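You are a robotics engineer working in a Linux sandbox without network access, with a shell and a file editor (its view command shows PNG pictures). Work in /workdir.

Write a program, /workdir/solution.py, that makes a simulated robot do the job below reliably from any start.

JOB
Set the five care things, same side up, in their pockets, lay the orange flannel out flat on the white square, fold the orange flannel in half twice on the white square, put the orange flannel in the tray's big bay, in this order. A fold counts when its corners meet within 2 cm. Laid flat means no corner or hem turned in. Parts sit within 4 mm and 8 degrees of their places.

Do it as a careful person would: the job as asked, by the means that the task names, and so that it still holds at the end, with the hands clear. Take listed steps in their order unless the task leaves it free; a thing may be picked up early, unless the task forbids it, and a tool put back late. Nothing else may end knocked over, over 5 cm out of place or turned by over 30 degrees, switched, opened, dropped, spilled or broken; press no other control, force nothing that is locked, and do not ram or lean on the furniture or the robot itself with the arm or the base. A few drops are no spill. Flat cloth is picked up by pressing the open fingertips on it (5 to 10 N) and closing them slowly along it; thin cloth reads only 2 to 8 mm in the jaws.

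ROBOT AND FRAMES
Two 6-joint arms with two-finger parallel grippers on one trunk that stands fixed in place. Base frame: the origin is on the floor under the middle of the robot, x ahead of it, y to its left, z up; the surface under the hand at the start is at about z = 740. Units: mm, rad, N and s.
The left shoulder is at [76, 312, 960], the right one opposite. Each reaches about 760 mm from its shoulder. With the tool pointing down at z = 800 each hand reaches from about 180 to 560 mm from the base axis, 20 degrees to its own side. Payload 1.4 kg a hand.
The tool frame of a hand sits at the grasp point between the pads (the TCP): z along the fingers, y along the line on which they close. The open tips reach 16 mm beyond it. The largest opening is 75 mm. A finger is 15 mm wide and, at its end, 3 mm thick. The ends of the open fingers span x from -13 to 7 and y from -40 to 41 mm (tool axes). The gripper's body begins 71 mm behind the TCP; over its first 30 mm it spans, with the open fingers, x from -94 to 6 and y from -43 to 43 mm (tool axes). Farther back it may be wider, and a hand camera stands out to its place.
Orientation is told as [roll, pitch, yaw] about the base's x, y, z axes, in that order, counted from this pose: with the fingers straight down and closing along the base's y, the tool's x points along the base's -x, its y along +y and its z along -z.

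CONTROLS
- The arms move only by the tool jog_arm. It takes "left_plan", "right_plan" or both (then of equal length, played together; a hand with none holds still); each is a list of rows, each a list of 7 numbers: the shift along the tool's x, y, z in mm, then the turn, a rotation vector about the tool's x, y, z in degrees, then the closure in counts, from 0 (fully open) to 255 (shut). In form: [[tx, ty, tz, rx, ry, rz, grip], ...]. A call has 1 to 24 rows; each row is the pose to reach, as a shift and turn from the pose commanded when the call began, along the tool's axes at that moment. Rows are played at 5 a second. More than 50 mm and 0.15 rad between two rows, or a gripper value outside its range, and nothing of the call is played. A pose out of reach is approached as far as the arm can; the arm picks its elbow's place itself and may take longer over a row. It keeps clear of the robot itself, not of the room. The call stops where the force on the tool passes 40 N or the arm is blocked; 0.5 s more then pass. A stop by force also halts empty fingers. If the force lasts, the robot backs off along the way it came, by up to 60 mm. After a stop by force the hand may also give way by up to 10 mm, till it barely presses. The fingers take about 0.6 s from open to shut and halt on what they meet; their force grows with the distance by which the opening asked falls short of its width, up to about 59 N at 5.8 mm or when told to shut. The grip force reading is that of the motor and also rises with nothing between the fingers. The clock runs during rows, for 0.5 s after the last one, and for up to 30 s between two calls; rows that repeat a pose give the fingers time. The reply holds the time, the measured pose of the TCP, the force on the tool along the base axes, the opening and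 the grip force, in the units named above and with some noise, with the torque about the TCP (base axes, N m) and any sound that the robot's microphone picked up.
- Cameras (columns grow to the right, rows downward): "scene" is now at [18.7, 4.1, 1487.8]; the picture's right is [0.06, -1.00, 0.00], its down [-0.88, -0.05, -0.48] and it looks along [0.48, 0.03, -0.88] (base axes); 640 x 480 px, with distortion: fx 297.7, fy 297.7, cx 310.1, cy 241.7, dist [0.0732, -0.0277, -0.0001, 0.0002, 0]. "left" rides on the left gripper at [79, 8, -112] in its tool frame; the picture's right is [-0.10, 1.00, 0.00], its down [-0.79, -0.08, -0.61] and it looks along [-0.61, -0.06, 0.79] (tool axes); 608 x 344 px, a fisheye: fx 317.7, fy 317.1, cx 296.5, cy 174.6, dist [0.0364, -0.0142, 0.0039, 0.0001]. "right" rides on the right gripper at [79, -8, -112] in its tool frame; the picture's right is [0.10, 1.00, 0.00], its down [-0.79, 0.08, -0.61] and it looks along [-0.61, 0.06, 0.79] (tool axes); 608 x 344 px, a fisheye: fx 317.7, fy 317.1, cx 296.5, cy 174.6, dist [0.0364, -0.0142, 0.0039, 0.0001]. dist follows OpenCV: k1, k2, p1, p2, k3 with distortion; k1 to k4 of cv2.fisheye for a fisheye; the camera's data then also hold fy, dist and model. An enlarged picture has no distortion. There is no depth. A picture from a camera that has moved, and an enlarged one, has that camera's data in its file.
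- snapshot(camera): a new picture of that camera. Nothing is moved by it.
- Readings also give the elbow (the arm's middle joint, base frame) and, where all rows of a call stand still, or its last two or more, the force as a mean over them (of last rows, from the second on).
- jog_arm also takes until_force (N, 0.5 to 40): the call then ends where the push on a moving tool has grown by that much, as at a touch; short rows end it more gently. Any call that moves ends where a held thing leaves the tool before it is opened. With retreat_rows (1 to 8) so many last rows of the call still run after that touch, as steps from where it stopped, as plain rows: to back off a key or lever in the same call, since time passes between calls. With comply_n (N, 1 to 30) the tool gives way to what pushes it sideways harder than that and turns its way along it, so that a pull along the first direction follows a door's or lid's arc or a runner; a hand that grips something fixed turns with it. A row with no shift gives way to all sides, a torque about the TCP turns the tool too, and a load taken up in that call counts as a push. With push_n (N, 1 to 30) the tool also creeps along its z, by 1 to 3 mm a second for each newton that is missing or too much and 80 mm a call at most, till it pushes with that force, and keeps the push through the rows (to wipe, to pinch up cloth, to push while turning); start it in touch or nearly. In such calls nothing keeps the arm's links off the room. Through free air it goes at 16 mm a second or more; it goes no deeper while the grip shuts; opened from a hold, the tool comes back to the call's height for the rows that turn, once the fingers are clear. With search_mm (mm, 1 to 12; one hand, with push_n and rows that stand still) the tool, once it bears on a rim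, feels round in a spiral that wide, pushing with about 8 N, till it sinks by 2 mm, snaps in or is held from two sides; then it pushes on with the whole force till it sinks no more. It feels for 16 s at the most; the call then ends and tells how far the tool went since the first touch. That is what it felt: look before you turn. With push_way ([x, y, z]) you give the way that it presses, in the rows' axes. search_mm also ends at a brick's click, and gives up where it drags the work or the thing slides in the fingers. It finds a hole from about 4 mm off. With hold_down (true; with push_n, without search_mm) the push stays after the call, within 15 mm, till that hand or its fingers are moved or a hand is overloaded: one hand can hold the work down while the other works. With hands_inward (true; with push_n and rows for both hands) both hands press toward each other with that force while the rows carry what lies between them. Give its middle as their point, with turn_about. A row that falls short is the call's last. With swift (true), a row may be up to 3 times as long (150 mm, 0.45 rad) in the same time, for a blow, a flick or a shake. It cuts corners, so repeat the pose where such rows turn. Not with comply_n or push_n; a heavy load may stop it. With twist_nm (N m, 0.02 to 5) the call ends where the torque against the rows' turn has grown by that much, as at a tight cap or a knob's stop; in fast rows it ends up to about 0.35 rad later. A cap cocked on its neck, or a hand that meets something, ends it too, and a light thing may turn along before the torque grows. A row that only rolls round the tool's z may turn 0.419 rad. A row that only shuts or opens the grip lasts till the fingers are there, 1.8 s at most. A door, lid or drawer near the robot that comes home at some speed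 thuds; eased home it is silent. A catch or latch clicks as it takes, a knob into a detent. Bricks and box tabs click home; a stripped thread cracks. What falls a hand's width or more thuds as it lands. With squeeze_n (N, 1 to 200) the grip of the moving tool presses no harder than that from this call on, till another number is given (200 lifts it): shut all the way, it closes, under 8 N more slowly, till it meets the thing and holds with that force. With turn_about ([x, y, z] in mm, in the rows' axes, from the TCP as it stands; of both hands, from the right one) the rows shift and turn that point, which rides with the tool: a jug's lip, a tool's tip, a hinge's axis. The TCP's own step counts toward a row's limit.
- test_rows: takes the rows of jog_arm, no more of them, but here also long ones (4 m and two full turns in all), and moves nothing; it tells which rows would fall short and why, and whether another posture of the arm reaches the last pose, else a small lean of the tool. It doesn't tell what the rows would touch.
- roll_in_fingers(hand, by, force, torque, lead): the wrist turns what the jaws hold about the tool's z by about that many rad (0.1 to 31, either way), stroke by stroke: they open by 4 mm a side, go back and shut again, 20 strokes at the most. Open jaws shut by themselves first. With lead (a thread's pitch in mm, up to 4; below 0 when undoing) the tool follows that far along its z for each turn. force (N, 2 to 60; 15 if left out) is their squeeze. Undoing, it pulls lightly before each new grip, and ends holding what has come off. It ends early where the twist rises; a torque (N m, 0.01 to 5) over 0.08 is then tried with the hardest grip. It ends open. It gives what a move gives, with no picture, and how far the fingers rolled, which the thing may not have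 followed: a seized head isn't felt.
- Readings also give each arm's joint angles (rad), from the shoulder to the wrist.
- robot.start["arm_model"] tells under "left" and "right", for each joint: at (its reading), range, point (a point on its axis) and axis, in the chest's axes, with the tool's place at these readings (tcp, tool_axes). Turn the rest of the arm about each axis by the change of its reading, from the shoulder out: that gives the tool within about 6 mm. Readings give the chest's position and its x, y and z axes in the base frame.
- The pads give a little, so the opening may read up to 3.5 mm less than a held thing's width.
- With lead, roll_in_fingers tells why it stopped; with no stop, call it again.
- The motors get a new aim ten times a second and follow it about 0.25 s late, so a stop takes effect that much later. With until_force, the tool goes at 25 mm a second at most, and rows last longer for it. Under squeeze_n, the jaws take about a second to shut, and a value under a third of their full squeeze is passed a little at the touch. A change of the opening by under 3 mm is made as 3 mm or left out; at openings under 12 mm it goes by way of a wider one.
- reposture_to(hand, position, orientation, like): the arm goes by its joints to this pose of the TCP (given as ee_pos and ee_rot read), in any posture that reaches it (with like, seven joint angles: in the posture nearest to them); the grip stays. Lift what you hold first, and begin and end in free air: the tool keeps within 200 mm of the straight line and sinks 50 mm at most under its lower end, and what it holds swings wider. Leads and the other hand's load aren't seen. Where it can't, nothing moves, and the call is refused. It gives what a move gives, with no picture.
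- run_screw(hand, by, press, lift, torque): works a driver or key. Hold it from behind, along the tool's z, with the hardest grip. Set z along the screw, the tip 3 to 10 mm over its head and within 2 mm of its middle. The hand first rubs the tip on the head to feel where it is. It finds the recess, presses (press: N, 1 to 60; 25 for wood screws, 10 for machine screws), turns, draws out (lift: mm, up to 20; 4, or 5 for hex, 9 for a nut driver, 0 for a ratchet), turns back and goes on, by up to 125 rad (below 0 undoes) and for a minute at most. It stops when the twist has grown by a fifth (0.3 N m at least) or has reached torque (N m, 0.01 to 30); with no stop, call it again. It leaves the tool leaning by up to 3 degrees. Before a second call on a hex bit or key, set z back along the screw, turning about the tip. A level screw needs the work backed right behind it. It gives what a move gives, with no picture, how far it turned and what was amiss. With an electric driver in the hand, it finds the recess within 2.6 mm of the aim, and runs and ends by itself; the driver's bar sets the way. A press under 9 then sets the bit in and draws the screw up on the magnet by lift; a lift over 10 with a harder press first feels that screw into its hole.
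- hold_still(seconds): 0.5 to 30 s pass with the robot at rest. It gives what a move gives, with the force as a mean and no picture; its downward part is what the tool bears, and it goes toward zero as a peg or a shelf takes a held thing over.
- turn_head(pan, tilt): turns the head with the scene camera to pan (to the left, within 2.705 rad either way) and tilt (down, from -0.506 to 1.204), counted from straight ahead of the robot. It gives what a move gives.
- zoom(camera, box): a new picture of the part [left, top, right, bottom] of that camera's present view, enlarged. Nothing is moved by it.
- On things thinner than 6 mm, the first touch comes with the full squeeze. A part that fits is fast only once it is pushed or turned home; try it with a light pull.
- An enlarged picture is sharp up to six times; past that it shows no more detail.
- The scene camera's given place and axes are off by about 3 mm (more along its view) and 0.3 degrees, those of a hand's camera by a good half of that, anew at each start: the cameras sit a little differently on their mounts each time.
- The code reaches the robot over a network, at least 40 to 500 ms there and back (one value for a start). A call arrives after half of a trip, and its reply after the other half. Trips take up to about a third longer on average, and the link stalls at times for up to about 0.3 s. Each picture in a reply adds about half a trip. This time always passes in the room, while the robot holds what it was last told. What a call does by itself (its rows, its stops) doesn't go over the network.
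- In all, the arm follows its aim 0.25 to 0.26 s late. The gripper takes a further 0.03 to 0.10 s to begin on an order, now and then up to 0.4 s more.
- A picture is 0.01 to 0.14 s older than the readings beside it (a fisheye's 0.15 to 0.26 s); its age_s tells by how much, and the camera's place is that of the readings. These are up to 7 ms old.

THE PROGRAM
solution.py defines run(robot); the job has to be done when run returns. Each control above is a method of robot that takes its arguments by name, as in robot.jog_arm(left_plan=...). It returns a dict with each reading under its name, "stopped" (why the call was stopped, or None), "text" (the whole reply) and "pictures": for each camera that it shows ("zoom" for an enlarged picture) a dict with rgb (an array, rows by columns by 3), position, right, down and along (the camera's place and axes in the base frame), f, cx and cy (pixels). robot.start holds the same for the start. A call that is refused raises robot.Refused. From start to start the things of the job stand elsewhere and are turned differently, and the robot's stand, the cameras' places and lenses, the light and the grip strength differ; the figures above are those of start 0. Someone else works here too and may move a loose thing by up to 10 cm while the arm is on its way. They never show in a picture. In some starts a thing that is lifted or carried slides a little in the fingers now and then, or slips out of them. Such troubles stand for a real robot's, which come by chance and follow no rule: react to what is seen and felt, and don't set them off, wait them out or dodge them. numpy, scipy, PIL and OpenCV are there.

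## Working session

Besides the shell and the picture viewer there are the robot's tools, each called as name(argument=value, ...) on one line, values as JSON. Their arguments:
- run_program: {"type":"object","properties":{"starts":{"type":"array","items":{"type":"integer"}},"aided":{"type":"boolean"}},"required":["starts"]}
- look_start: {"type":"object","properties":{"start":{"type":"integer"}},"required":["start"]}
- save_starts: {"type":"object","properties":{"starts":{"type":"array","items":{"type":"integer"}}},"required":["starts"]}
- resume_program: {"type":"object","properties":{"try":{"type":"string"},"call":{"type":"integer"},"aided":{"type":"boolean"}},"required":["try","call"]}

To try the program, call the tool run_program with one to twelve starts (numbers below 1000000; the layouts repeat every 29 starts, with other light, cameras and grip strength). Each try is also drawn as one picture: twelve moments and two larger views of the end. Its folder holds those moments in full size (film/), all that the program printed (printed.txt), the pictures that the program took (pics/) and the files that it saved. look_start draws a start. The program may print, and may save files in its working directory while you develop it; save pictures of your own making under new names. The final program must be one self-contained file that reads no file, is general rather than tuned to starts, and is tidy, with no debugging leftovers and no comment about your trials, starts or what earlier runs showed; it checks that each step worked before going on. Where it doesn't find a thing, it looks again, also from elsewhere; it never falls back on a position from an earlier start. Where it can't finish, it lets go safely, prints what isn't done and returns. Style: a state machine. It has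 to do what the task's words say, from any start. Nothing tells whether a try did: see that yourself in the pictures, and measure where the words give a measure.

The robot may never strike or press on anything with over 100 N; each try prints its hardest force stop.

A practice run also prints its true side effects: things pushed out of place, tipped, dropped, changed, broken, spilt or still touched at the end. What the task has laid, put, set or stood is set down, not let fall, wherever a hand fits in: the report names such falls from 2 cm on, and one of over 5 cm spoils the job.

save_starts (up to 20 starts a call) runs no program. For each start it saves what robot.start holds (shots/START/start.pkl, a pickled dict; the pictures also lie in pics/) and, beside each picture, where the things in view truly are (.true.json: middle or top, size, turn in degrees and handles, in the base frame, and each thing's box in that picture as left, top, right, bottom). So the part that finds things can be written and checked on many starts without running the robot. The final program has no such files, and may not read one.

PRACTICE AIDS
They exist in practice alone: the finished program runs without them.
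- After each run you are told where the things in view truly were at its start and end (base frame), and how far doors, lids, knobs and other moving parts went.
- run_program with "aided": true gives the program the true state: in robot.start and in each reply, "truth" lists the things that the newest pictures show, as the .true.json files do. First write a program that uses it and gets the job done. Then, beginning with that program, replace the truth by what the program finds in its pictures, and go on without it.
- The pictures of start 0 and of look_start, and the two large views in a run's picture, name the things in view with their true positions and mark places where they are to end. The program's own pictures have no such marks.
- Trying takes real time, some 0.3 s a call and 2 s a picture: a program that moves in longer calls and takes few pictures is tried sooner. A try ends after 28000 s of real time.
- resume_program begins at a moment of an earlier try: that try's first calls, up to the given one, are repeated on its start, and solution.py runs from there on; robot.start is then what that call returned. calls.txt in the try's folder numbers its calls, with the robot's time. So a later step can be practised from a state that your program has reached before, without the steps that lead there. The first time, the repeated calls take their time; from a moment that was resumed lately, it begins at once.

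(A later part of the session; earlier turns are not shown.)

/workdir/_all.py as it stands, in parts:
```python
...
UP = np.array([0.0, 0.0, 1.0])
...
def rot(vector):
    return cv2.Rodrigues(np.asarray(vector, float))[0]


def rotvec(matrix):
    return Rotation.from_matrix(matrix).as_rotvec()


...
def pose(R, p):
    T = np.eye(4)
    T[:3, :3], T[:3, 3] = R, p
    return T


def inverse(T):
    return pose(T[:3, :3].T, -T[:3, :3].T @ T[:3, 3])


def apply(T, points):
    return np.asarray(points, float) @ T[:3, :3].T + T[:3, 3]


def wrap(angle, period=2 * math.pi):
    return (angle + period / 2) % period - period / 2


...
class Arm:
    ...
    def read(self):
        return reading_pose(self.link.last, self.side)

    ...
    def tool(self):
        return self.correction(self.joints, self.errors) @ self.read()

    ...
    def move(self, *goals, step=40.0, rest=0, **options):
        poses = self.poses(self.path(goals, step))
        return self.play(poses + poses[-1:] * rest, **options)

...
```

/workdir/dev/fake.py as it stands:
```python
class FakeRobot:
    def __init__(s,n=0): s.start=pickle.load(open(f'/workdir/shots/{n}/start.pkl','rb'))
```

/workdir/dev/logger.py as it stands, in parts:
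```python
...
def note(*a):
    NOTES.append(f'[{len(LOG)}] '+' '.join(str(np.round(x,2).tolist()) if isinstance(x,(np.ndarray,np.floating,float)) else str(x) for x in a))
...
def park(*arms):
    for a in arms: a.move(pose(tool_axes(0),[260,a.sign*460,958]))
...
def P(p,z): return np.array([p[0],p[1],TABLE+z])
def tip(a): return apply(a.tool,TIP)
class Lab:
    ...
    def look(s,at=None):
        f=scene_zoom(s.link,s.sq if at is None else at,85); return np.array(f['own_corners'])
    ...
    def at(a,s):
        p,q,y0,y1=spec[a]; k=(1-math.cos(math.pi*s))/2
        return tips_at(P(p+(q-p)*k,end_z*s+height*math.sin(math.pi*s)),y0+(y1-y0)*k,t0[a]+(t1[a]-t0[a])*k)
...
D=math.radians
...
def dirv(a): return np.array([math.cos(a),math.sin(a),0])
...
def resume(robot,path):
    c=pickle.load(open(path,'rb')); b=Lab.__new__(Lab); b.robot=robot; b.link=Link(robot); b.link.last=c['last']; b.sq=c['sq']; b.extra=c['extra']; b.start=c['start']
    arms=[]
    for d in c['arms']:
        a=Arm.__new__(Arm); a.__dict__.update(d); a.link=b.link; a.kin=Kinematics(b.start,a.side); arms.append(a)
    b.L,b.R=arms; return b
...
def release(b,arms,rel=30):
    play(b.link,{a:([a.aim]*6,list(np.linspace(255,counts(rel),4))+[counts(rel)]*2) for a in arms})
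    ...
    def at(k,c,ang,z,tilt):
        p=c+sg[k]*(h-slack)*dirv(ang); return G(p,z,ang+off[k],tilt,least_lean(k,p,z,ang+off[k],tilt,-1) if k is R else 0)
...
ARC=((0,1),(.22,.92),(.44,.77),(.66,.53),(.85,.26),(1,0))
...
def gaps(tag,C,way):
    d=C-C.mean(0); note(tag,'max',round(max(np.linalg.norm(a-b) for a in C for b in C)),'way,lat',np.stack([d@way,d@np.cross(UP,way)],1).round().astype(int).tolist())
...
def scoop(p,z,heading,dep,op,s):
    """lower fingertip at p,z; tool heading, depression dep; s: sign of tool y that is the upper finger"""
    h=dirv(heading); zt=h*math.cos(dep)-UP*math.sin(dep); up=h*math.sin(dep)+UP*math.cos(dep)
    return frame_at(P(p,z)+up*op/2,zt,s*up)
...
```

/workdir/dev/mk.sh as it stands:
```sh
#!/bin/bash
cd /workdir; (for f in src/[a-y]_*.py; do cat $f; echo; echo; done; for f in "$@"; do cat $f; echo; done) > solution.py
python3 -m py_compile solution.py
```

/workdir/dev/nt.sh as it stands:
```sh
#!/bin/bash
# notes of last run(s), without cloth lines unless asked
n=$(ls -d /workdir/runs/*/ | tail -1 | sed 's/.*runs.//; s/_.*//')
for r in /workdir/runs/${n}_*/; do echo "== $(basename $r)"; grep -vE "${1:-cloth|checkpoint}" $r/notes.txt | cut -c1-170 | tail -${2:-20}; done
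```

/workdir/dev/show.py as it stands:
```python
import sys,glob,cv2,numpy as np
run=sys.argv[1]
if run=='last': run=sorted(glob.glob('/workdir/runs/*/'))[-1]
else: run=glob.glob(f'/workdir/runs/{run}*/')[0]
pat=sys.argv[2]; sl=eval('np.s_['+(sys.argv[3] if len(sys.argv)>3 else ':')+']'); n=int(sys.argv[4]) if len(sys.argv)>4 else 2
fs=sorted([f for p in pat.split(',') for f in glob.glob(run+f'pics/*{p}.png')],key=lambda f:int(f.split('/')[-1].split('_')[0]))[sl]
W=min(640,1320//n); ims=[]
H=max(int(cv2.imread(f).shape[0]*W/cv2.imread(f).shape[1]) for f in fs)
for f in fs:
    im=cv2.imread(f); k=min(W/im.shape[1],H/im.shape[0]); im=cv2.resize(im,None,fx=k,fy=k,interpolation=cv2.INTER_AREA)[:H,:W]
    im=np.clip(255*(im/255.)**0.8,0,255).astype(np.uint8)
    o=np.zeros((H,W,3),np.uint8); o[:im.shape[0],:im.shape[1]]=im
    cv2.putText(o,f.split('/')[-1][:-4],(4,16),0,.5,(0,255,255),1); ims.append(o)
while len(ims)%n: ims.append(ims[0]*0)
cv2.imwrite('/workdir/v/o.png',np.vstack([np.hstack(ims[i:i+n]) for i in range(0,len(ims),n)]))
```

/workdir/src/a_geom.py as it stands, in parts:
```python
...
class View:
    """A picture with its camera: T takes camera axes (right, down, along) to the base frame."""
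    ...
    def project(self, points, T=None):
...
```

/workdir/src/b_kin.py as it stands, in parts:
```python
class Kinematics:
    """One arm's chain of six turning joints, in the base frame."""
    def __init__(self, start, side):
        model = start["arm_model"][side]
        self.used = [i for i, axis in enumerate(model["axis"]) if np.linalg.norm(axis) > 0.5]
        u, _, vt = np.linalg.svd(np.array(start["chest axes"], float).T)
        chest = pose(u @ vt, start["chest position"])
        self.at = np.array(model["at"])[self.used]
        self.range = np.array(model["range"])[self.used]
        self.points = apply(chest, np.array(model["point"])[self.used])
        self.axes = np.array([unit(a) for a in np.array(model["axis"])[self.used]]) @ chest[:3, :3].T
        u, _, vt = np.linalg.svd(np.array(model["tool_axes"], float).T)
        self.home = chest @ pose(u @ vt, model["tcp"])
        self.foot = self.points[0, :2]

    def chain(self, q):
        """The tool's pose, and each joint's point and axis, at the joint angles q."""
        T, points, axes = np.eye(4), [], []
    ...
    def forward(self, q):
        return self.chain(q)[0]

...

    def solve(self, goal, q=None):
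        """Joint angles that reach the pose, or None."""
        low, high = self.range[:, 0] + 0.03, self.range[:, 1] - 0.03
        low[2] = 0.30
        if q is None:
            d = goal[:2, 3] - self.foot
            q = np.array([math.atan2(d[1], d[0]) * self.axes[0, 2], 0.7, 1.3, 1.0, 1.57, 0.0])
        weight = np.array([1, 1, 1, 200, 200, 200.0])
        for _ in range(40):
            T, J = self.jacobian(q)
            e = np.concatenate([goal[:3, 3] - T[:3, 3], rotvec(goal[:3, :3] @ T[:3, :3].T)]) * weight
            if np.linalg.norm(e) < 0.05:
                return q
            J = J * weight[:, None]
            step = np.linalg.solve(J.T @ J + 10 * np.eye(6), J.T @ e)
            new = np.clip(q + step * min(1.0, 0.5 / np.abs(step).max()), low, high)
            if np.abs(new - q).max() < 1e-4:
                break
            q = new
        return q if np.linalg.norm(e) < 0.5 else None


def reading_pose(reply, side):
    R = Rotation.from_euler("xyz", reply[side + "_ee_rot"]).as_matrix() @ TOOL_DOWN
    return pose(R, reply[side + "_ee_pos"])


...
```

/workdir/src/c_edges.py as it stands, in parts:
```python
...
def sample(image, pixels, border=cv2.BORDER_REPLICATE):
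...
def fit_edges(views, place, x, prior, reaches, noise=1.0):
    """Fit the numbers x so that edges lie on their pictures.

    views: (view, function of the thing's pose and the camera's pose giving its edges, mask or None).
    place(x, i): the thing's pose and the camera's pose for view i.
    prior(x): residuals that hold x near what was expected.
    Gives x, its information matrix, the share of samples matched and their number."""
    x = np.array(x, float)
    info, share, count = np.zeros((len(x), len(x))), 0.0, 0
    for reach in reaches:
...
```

View /workdir/runs/034_start87/film.png

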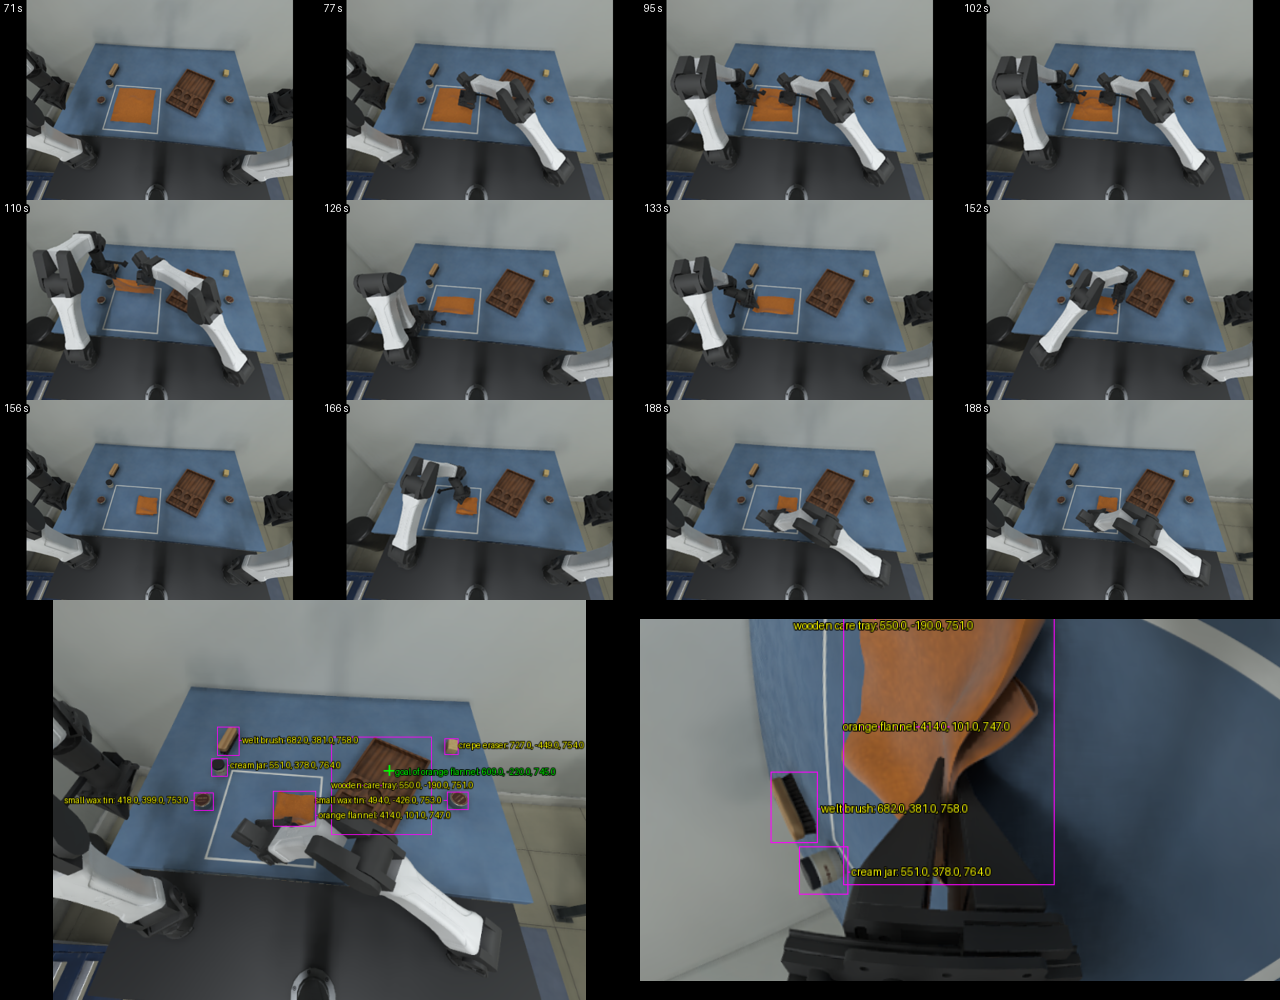

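```bash
cd /workdir; cat >> dev/logger.py <<'EOF'
def to_bay(b,bay,head,s=-1,dep=62,lift=135,run=110,inset=38,endz=16,hang=115):
    A=b.R; bay=P(bay,0); z0=A.tool[:3,2]; h0=math.atan2(z0[1],z0[0]); p=P(tip(A),0); h=dirv(head); dep=D(dep)
    A.move(scoop(p+dirv(h0)*5,40,h0,D(48),4,s),scoop(p+dirv(h0)*30,90,h0,D(52),4,s),scoop(p+dirv(h0)*40,lift,h0,D(52),4,s),step=12,rest=2); C=b.look(); gaps('hang',C,dirv(h0)); note('z',C[:,2])
    q=bay-h*inset
    A.move(scoop(q+h*run,lift+10,head,D(48),4,s),step=20,rest=4); C=b.look(bay); gaps('hang',C,h); note('at',(C-tip(A))@h,C[:,2])
    A.move(*[scoop(q+h*run*(1-k),endz+(hang-endz)*z,head,D(48)+(dep-D(48))*k,4,s) for k,z in ARC],step=10,rest=2); C=b.look(bay); gaps('held',C,h)
    release(b,[A],22); T=A.tool
    A.move(pose(T[:3,:3],T[:3,3]-h*22+UP*24),step=8); A.move(pose(T[:3,:3],T[:3,3]-h*30+UP*90)); park(A); C=b.look(bay); gaps('gaps3',C,h); return C
EOF
cat > dev/e11.py <<'EOF'
@guarded
def run(robot):
    b=resume(robot,'/workdir/runs/034_start87/ck_under.pkl'); L,R,link=b.L,b.R,b.link
    to_bay(b,[609,-220],D(-20))
EOF
dev/mk.sh dev/logger.py dev/e11.py; python3 dev/dry.py
```

```text
dry ok
```

resume_program(try="034_start87", call=100, aided=true)

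```text
start 87: the program ran to its end; ended at 211 s after 13 calls; force stops 1, the hardest at 40 N; side effects: none; picture: runs/035_start87/film.png
truly, at the start (base frame, mm): wooden care tray middle [550.0, -190.0, 751.0], turned 153.0 degrees; small wax tin middle [418.0, 399.0, 753.0], turned -83.0 degrees; crepe eraser middle [727.0, -449.0, 754.0], turned 77.0 degrees; small wax tin middle [494.0, -426.0, 753.0], turned 133.0 degrees; cream jar middle [551.0, 378.0, 764.0], turned -99.0 degrees; welt brush middle [682.0, 381.0, 758.0], turned 80.0 degrees; orange flannel middle [468.0, 167.0, 749.0], its own corners [[376.0, 80.0, 741.0], [512.0, 12.0, 743.0], [565.0, 255.0, 741.0], [421.0, 317.0, 741.0]], 57% lying open; white square top [397.0, 180.0, 740.0], turned -90.0 degrees; tray's big bay top [609.0, -220.0, 745.0], turned 153.0 degrees
truly, at the end (base frame, mm): wooden care tray middle [550.0, -190.0, 751.0], turned 153.0 degrees; small wax tin middle [418.0, 399.0, 753.0], turned -83.0 degrees; crepe eraser middle [727.0, -449.0, 754.0], turned 77.0 degrees; small wax tin middle [494.0, -426.0, 753.0], turned 133.0 degrees; cream jar middle [551.0, 378.0, 764.0], turned -99.0 degrees; welt brush middle [682.0, 381.0, 758.0], turned 80.0 degrees; orange flannel middle [600.0, -232.0, 750.0], its own corners [[625.0, -308.0, 746.0], [624.0, -309.0, 748.0], [620.0, -319.0, 749.0], [635.0, -313.0, 756.0]], 28% lying open; white square top [397.0, 180.0, 740.0], turned -90.0 degrees; tray's big bay top [609.0, -220.0, 745.0], turned 153.0 degrees
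```

```bash
cd /workdir; dev/nt.sh "cloth|press|pinch"; python3 dev/show.py last zoom,left,right -4: 4
```

```text
== 035_start87
[3] hang max 31 way,lat [[-11, 14], [-2, 1], [0, -10], [13, -5]]
[3] z [758.0, 769.0, 770.0, 768.0]
[6] hang max 19 way,lat [[-5, 7], [-3, 3], [-3, -8], [11, -1]]
[6] at [4.42, 7.06, 6.73, 20.14] [781.0, 790.0, 789.0, 788.0]
[8] held max 18 way,lat [[-2, 3], [-3, 2], [-3, -9], [8, 3]]
[13] gaps3 max 18 way,lat [[-2, 4], [-3, 2], [-3, -8], [9, 2]]
```

View /workdir/v/o.png

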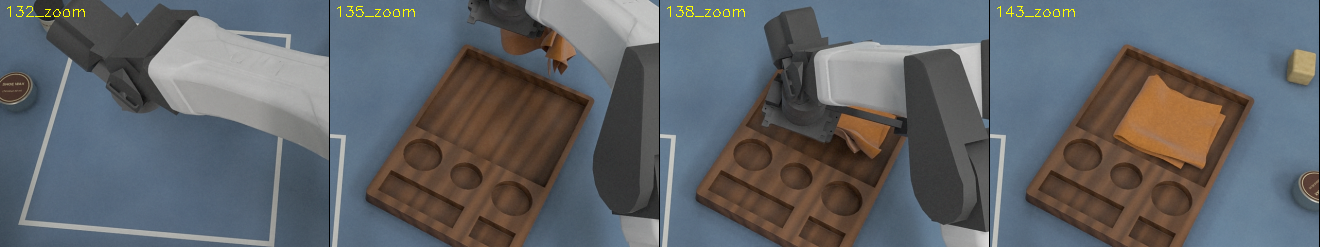

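```bash
cd /workdir; cat dev/util.py | head -22; cat > /tmp/t.py <<'EOF'
import pickle,json,glob
exec(open('/workdir/src/a_geom.py').read()); exec(open('/workdir/src/c_edges.py').read())
ims=[]; zs=set()
for n in range(29):
    s=pickle.load(open(f'/workdir/shots/{n}/start.pkl','rb')); v=View(s['pictures']['scene'])
    tr=json.load(open(glob.glob(f'/workdir/shots/{n}/pics/*scene.true.json')[0]))['things']
    zs|={t['top'][2] for t in tr if 'square' in t['name']}; zs|={len(tr)}
    X,Y=np.meshgrid(np.arange(950,120,-5.),np.arange(650,-700,-5.),indexing='ij')
    im=sample(v.rgb,v.project(np.dstack([X,Y,X*0+745])),cv2.BORDER_CONSTANT)[...,::-1].copy()
    cv2.putText(im,str(n),(3,14),0,.5,(0,255,255),1); ims.append(im)
ims.append(ims[0]*0); print(zs)
cv2.imwrite('/workdir/v/o.png',np.vstack([np.hstack(ims[i:i+5]) for i in range(0,30,5)]))
EOF
python3 /tmp/t.py
```

```text
import glob,json,pickle,sys,os
src=''.join(open(f).read()+'\n\n' for f in sorted(glob.glob('/workdir/src/[a-y]_*.py')))
exec(compile(src,'/workdir/_all.py','exec'))
open('/workdir/_all.py','w').write(src)
def loadpic(path):
    d=json.load(open(path+'.json'))
    d['rgb']=cv2.imread(path+'.png')[...,::-1].copy()
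    return d
def save(name,rgb):
    cv2.imwrite('/workdir/v/'+name+'.png',np.ascontiguousarray(rgb[...,::-1]) if rgb.ndim==3 else rgb)
def ortho(view,c,yaw,w,h,z,s):
    u,v=np.meshgrid((np.arange(int(w*s))+.5)/s-w/2,-((np.arange(int(h*s))+.5)/s-h/2))
    P=np.stack([u,v,0*u],-1)@rot_z(yaw).T+[c[0],c[1],z]
    px=view.project(P).astype(np.float32)
    return cv2.remap(view.rgb,px[...,0],px[...,1],cv2.INTER_CUBIC)
def grid(ims,n,size=None):
    if size: ims=[cv2.resize(i,size,interpolation=cv2.INTER_AREA) for i in ims]
    ims=list(ims)
    while len(ims)%n: ims.append(ims[0]*0)
    return np.vstack([np.hstack(ims[i:i+n]) for i in range(0,len(ims),n)])
{9, 740.0}
```

View /workdir/v/o.png

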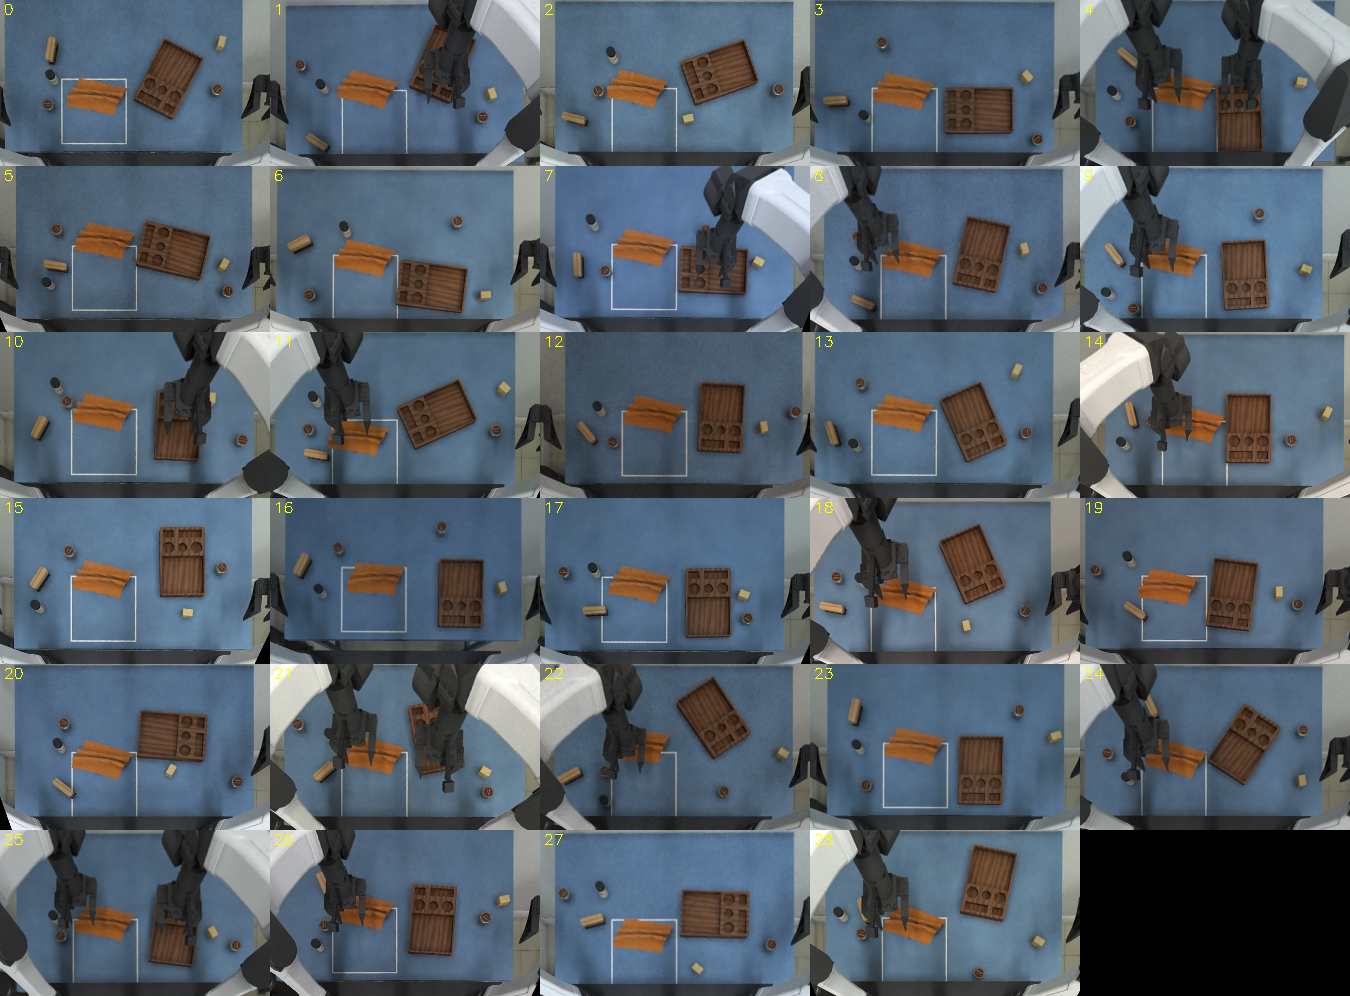

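```bash
cd /workdir; for r in runs/00[1-4]*; do echo $r $(ls $r/pics/*.png | wc -l) $(ls $r/pics/*zoom.png 2>/dev/null| wc -l); done; python3 - <<'EOF'
import json,glob
print([{k:v for k,v in t.items() if k!='box'} for t in json.load(open(glob.glob('/workdir/shots/0/pics/*scene.true.json')[0]))['things']][1:6])
EOF
python3 dev/show.py 002 zoom 0:12 4
```

```text
runs/003_start22 3 0
runs/004_start0 10 6
[{'name': 'small wax tin', 'centre': [418.0, 399.0, 753.0], 'size': [54.0, 54.0, 26.0], 'yaw': -83.0, 'tilt': 0, 'foot_top_z': [740.0, 766.0]}, {'name': 'crepe eraser', 'centre': [727.0, -449.0, 754.0], 'size': [34.0, 50.0, 28.0], 'yaw': 77.0, 'tilt': 0, 'foot_top_z': [740.0, 768.0]}, {'name': 'small wax tin', 'centre': [494.0, -426.0, 753.0], 'size': [54.0, 54.0, 26.0], 'yaw': 133.0, 'tilt': 0, 'foot_top_z': [740.0, 766.0]}, {'name': 'cream jar', 'centre': [551.0, 378.0, 764.0], 'size': [43.0, 43.0, 48.0], 'yaw': -99.0, 'tilt': 0, 'foot_top_z': [740.0, 788.0]}, {'name': 'welt brush', 'centre': [682.0, 381.0, 758.0], 'size': [36.0, 112.0, 37.0], 'yaw': 80.0, 'tilt': 0, 'foot_top_z': [740.0, 777.0]}]Traceback (most recent call last):
  File "/workdir/dev/show.py", line 4, in <module>
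    else: run=glob.glob(f'/workdir/runs/{run}*/')[0]
              ~~~~~~~~~~~~~~~~~~~~~~~~~~~~~~~~~~~^^^
IndexError: list index out of range
```

View /workdir/v/o.png

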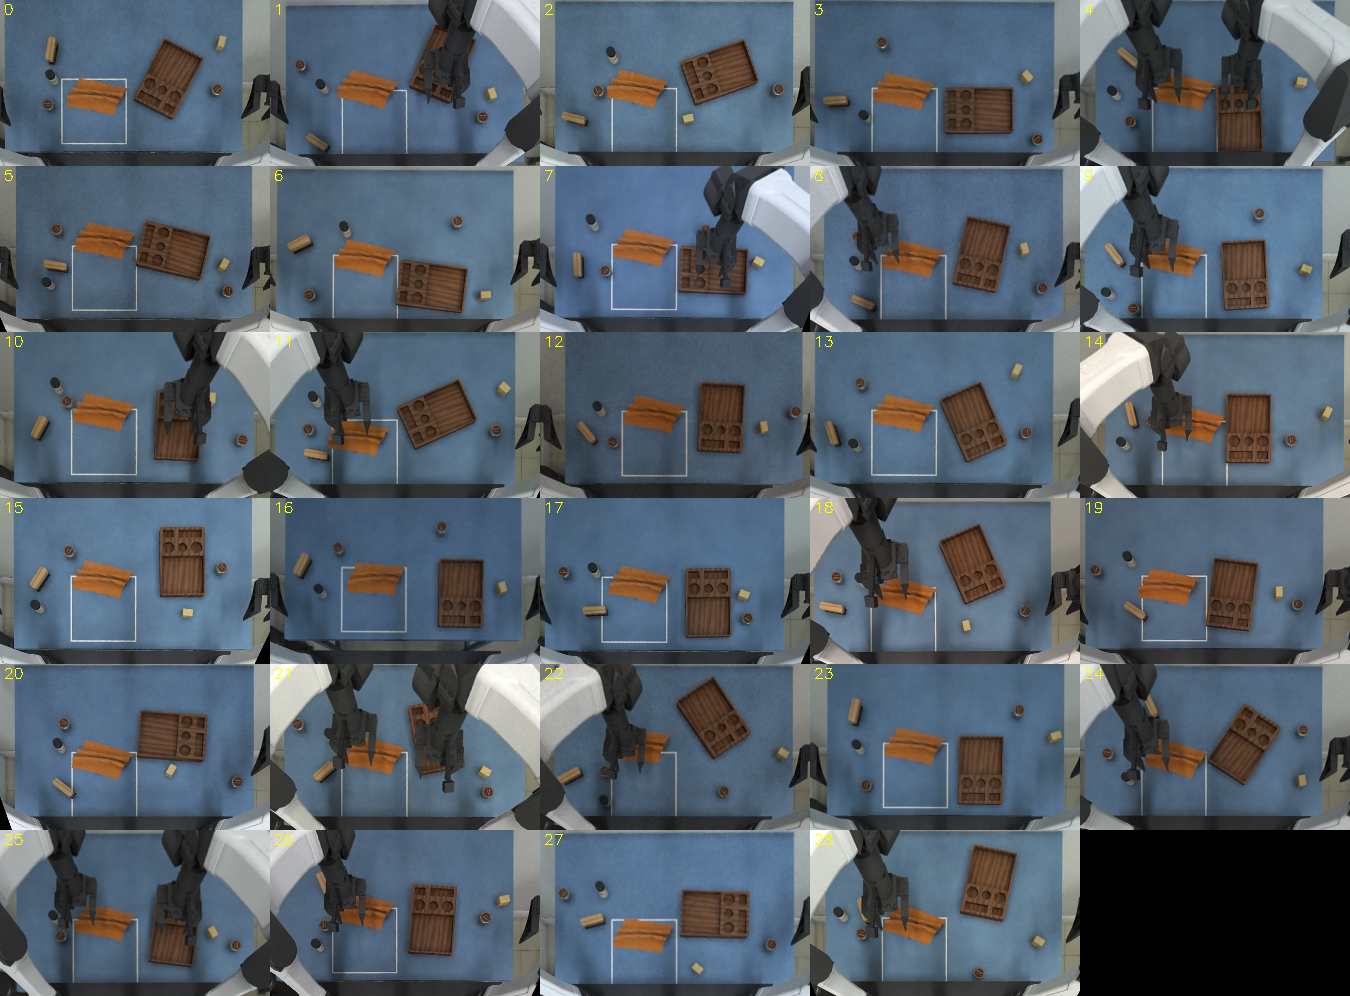

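```bash
cd /workdir; cp src/b_kin.py dev/old_kin.py; python3 - <<'EOF'
s=open('/workdir/src/b_kin.py').read()
a=s.index('    def solve('); b=s.index('def reading_pose')
s=s[:a]+'''    def solve(self, goal):
        """The joint angles that reach the pose with the elbow up, or None. The second to fourth
        joints are parallel, and the last two meet in the wrist."""
        (a1, n, a3, a4, a5, a6), (p1, p2, p3, p4) = self.axes, self.points[:4]
        move = goal @ inverse(self.home)
        wrist = apply(move, self.wrist)
        d1 = angle_about(a1, self.wrist - p1, wrist - p1)
        back = rot(-a1 * d1)
        R, wrist = back @ move[:3, :3], p1 + back @ (wrist - p1)
        d5 = math.pi / 2 - self.at[4] + math.asin(np.clip(n @ R @ a6, -1, 1)) * self.wrist_sense
        R5 = rot(a5 * d5)
        pitch = angle_about(n, R5 @ a6, R @ a6)
        Rn = rot(n * pitch)
        d6 = angle_about(a6, a5, R5.T @ Rn.T @ R @ a5)
        span = wrist - Rn @ (self.wrist - p4) - p2
        upper, fore = p3 - p2, p4 - p3
        cosine = (span @ span - upper @ upper - fore @ fore) / (2 * math.sqrt((upper @ upper) * (fore @ fore)))
        if abs(cosine) > 1:
            return None
        bend = math.acos(cosine) - angle_about(n, upper, fore)
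        d2 = angle_about(n, upper + rot(n * bend) @ fore, span)
        q = self.at + [d1, d2, bend * (n @ a3), (pitch - d2 - bend) * (n @ a4), d5, d6]
        middle = self.range.mean(1)
        q = middle + wrap(q - middle)
        return q if (q > self.range[:, 0]).all() and (q < self.range[:, 1]).all() else None


def angle_about(axis, a, b):
    """The turn about the axis that takes a toward b."""
    cross = (a[1] * b[2] - a[2] * b[1], a[2] * b[0] - a[0] * b[2], a[0] * b[1] - a[1] * b[0])
    return math.atan2(axis @ cross, a @ b - (a @ axis) * (b @ axis))


'''+s[b:]
s=s.replace('''        self.foot = self.points[0, :2]
''','''        self.foot = self.points[0, :2]
        self.wrist = self.points[4] + self.axes[4] * ((self.points[5] - self.points[4]) @ self.axes[4])
        self.wrist_sense = np.sign(self.axes[1] @ np.cross(self.axes[4], self.axes[5]))
''')
s=s.replace('''d5 = math.pi / 2 - self.at[4] + math.asin(np.clip(n @ R @ a6, -1, 1)) * self.wrist_sense''','''d5 = (math.asin(np.clip(n @ R @ a6, -1, 1)) - math.asin(n @ a6)) * self.wrist_sense''')
open('/workdir/src/b_kin.py','w').write(s)
EOF
cat > /tmp/t.py <<'EOF'
import pickle,time
for f in 'a_geom b_kin'.split(): exec(open(f'/workdir/src/{f}.py').read())
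rng=np.random.default_rng(0)
for n in (0,1,4,7,21,25):
  s=pickle.load(open(f'/workdir/shots/{n}/start.pkl','rb'))
  for side in('left','right'):
    k=Kinematics(s,side); E=[];bad=0;t=0
    for i in range(300):
        q=np.array([rng.uniform(-1.3,1.3),rng.uniform(0,1.4),rng.uniform(.4,2.8),rng.uniform(-1.3,1.4),rng.uniform(.6,2.6),rng.uniform(-2,2)])
        T=k.forward(q)
        if np.linalg.norm(apply(T@inverse(k.home),k.wrist)[:2]-k.foot)<130 or (apply(T@inverse(k.home),k.wrist)[:2]-k.foot)[0]<0: continue
        t0=time.time(); q2=k.solve(T); t+=time.time()-t0
        if q2 is None: bad+=1; continue
        T2=k.forward(q2); E.append([np.linalg.norm(T2[:3,3]-T[:3,3]),np.linalg.norm(rotvec(T2[:3,:3].T@T[:3,:3]))*1000,np.abs(q2-q).max()*1000])
    print(n,side,k.at.round(2),bad,np.max(E,0).round(2),round(t/len(E)*1e6))
EOF
python3 /tmp/t.py
```

```text
0 left [-0.62  0.08  1.83  1.23  1.57 -0.62] 0 [0.04 0.   0.77] 121
0 right [-0.54  0.09  1.81  1.24  1.58 -0.53] 0 [0.13 0.   1.22] 150
1 left [-0.57  0.08  1.83  1.24  1.58 -0.57] 0 [0.06 0.   0.61] 144
1 right [0.53 0.26 1.45 1.43 1.56 0.52] 0 [0.03 0.   0.37] 137
4 left [0.5  0.2  1.49 1.45 1.56 0.49] 0 [0.13 0.   1.84] 155
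4 right [0.6  0.38 1.45 1.3  1.57 0.59] 0 [0.07 0.   0.89] 146
7 left [-0.58  0.09  1.82  1.24  1.58 -0.57] 0 [0.1  0.   1.37] 115
7 right [0.5  0.21 1.68 1.25 1.57 0.5 ] 0 [0.03 0.   0.2 ] 139
21 left [0.53 0.25 1.47 1.41 1.56 0.52] 0 [0.1  0.   2.14] 138
21 right [0.69 0.14 1.51 1.48 1.57 0.68] 0 [0.03 0.   0.47] 139
25 left [0.36 0.35 1.49 1.29 1.58 0.35] 0 [0.02 0.   0.27] 155
25 right [0.49 0.19 1.55 1.39 1.57 0.49] 0 [0.07 0.   1.37] 138
```

```bash
cd /workdir && wc -l src/*.py dev/logger.py && cat src/a_geom.py src/b_kin.py
```

```text
  108 src/a_geom.py
   76 src/b_kin.py
  153 src/c_edges.py
   57 src/d_shapes.py
  211 src/e_arm.py
  557 dev/logger.py
 1162 total
import math
import time

import cv2
import numpy as np
from scipy import ndimage
from scipy.optimize import least_squares
from scipy.spatial.transform import Rotation

TABLE = 740.0
UP = np.array([0.0, 0.0, 1.0])
TOOL_DOWN = np.diag([-1.0, 1.0, -1.0])


def unit(v):
    v = np.asarray(v, float)
    return v / max(np.linalg.norm(v), 1e-9)


def rot(vector):
    return cv2.Rodrigues(np.asarray(vector, float))[0]


def rotvec(matrix):
    return Rotation.from_matrix(matrix).as_rotvec()


def rot_z(angle):
    c, s = math.cos(angle), math.sin(angle)
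    return np.array([[c, -s, 0.0], [s, c, 0.0], [0.0, 0.0, 1.0]])


def pose(R, p):
    T = np.eye(4)
    T[:3, :3], T[:3, 3] = R, p
    return T


def inverse(T):
    return pose(T[:3, :3].T, -T[:3, :3].T @ T[:3, 3])


def apply(T, points):
    return np.asarray(points, float) @ T[:3, :3].T + T[:3, 3]


def wrap(angle, period=2 * math.pi):
    return (angle + period / 2) % period - period / 2


class View:
    """A picture with its camera: T takes camera axes (right, down, along) to the base frame."""

    def __init__(self, picture, T=None):
        self.picture = picture
        self.rgb = np.ascontiguousarray(picture["rgb"])
        self.f = np.array([picture["f"], picture.get("fy", picture["f"])], float)
        self.c = np.array([picture["cx"], picture["cy"]], float)
        self.model = picture.get("model")
        self.dist = np.asarray(picture.get("dist", []), float)
        if T is None:
            u, _, vt = np.linalg.svd(np.array([picture["right"], picture["down"], picture["along"]], float).T)
            T = pose(u @ vt, picture["position"])
        self.T = T

    def project(self, points, T=None):
        T = self.T if T is None else T
        q = (np.asarray(points, float) - T[:3, 3]) @ T[:3, :3]
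        if self.model == "fisheye":
            r = np.maximum(np.hypot(q[..., 0], q[..., 1]), 1e-9)
            a = np.minimum(np.arctan2(r, q[..., 2]), 1.6)
            k, s = self.dist, a * a
            n = q[..., :2] * (a * (1 + s * (k[0] + s * (k[1] + s * (k[2] + s * k[3])))) / r)[..., None]
        else:
            n = q[..., :2] / np.maximum(q[..., 2:], 1e-3)
            if self.model == "radial":
                k, s = self.dist, np.minimum((n * n).sum(-1), 2.2)
                x, y = n[..., 0], n[..., 1]
                g = 1 + s * (k[0] + s * (k[1] + s * k[4]))
                n = np.stack([x * g + 2 * k[2] * x * y + k[3] * (s + 2 * x * x),
                              y * g + k[2] * (s + 2 * y * y) + 2 * k[3] * x * y], -1)
        return n * self.f + self.c

    def rays(self, pixels):
        n = (np.asarray(pixels, float) - self.c) / self.f
        r = np.maximum(np.linalg.norm(n, axis=-1), 1e-9)
        k, a = self.dist, r.copy()
        if self.model == "fisheye":
            for _ in range(8):
                s = a * a
                a = r / (1 + s * (k[0] + s * (k[1] + s * (k[2] + s * k[3]))))
            d = np.concatenate([n * (np.sin(a) / r)[..., None], np.cos(a)[..., None]], -1)
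        else:
            if self.model == "radial":
                for _ in range(8):
                    s = a * a
                    a = r / (1 + s * (k[0] + s * (k[1] + s * k[4])))
            d = np.concatenate([n * (a / r)[..., None], np.ones_like(r)[..., None]], -1)
        return d @ self.T[:3, :3].T

    def on_plane(self, pixels, z):
        d = self.rays(pixels)
        return self.T[:3, 3] + d * ((z - self.T[2, 3]) / np.minimum(d[..., 2:], -1e-6))

    def inside(self, pixels, margin=2):
        h, w = self.rgb.shape[:2]
        return ((pixels[..., 0] >= margin) & (pixels[..., 0] <= w - 1 - margin)
                & (pixels[..., 1] >= margin) & (pixels[..., 1] <= h - 1 - margin))
class Kinematics:
    """One arm's chain of six turning joints, in the base frame."""

    def __init__(self, start, side):
        model = start["arm_model"][side]
        self.used = [i for i, axis in enumerate(model["axis"]) if np.linalg.norm(axis) > 0.5]
        u, _, vt = np.linalg.svd(np.array(start["chest axes"], float).T)
        chest = pose(u @ vt, start["chest position"])
        self.at = np.array(model["at"])[self.used]
        self.range = np.array(model["range"])[self.used]
        self.points = apply(chest, np.array(model["point"])[self.used])
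        self.axes = np.array([unit(a) for a in np.array(model["axis"])[self.used]]) @ chest[:3, :3].T
        u, _, vt = np.linalg.svd(np.array(model["tool_axes"], float).T)
        self.home = chest @ pose(u @ vt, model["tcp"])
        self.foot = self.points[0, :2]
        self.wrist = self.points[4] + self.axes[4] * ((self.points[5] - self.points[4]) @ self.axes[4])
        self.wrist_sense = np.sign(self.axes[1] @ np.cross(self.axes[4], self.axes[5]))

    def chain(self, q):
        """The tool's pose, and each joint's point and axis, at the joint angles q."""
        T, points, axes = np.eye(4), [], []
        for angle, point, axis in zip(q - self.at, self.points, self.axes):
            points.append(apply(T, point))
            axes.append(T[:3, :3] @ axis)
            R = rot(axis * angle)
            T = T @ pose(R, point - R @ point)
        return T @ self.home, np.array(points), np.array(axes)

    def forward(self, q):
        return self.chain(q)[0]

    def jacobian(self, q):
        T, points, axes = self.chain(q)
        return T, np.hstack([np.cross(axes, T[:3, 3] - points), axes]).T

    def solve(self, goal):
        """The joint angles that reach the pose with the elbow up, or None. The second to fourth
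        joints are parallel, and the last two meet in the wrist."""
        (a1, n, a3, a4, a5, a6), (p1, p2, p3, p4) = self.axes, self.points[:4]
        move = goal @ inverse(self.home)
        wrist = apply(move, self.wrist)
        d1 = angle_about(a1, self.wrist - p1, wrist - p1)
        back = rot(-a1 * d1)
        R, wrist = back @ move[:3, :3], p1 + back @ (wrist - p1)
        d5 = (math.asin(np.clip(n @ R @ a6, -1, 1)) - math.asin(n @ a6)) * self.wrist_sense
        R5 = rot(a5 * d5)
        pitch = angle_about(n, R5 @ a6, R @ a6)
        Rn = rot(n * pitch)
        d6 = angle_about(a6, a5, R5.T @ Rn.T @ R @ a5)
        span = wrist - Rn @ (self.wrist - p4) - p2
        upper, fore = p3 - p2, p4 - p3
        cosine = (span @ span - upper @ upper - fore @ fore) / (2 * math.sqrt((upper @ upper) * (fore @ fore)))
        if abs(cosine) > 1:
            return None
        bend = math.acos(cosine) - angle_about(n, upper, fore)
        d2 = angle_about(n, upper + rot(n * bend) @ fore, span)
        q = self.at + [d1, d2, bend * (n @ a3), (pitch - d2 - bend) * (n @ a4), d5, d6]
        middle = self.range.mean(1)
        q = middle + wrap(q - middle)
        return q if (q > self.range[:, 0]).all() and (q < self.range[:, 1]).all() else None


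def angle_about(axis, a, b):
    """The turn about the axis that takes a toward b."""
    cross = (a[1] * b[2] - a[2] * b[1], a[2] * b[0] - a[0] * b[2], a[0] * b[1] - a[1] * b[0])
    return math.atan2(axis @ cross, a @ b - (a @ axis) * (b @ axis))


def reading_pose(reply, side):
    R = Rotation.from_euler("xyz", reply[side + "_ee_rot"]).as_matrix() @ TOOL_DOWN
    return pose(R, reply[side + "_ee_pos"])


def tool_axes(yaw, tilt=0.0, lean=0.0):
    """Fingers down, turned by yaw, then pointed forward by tilt and to the left by lean."""
    return rot_z(yaw) @ rot([lean, 0, 0]) @ rot([0, -tilt, 0]) @ TOOL_DOWN
```

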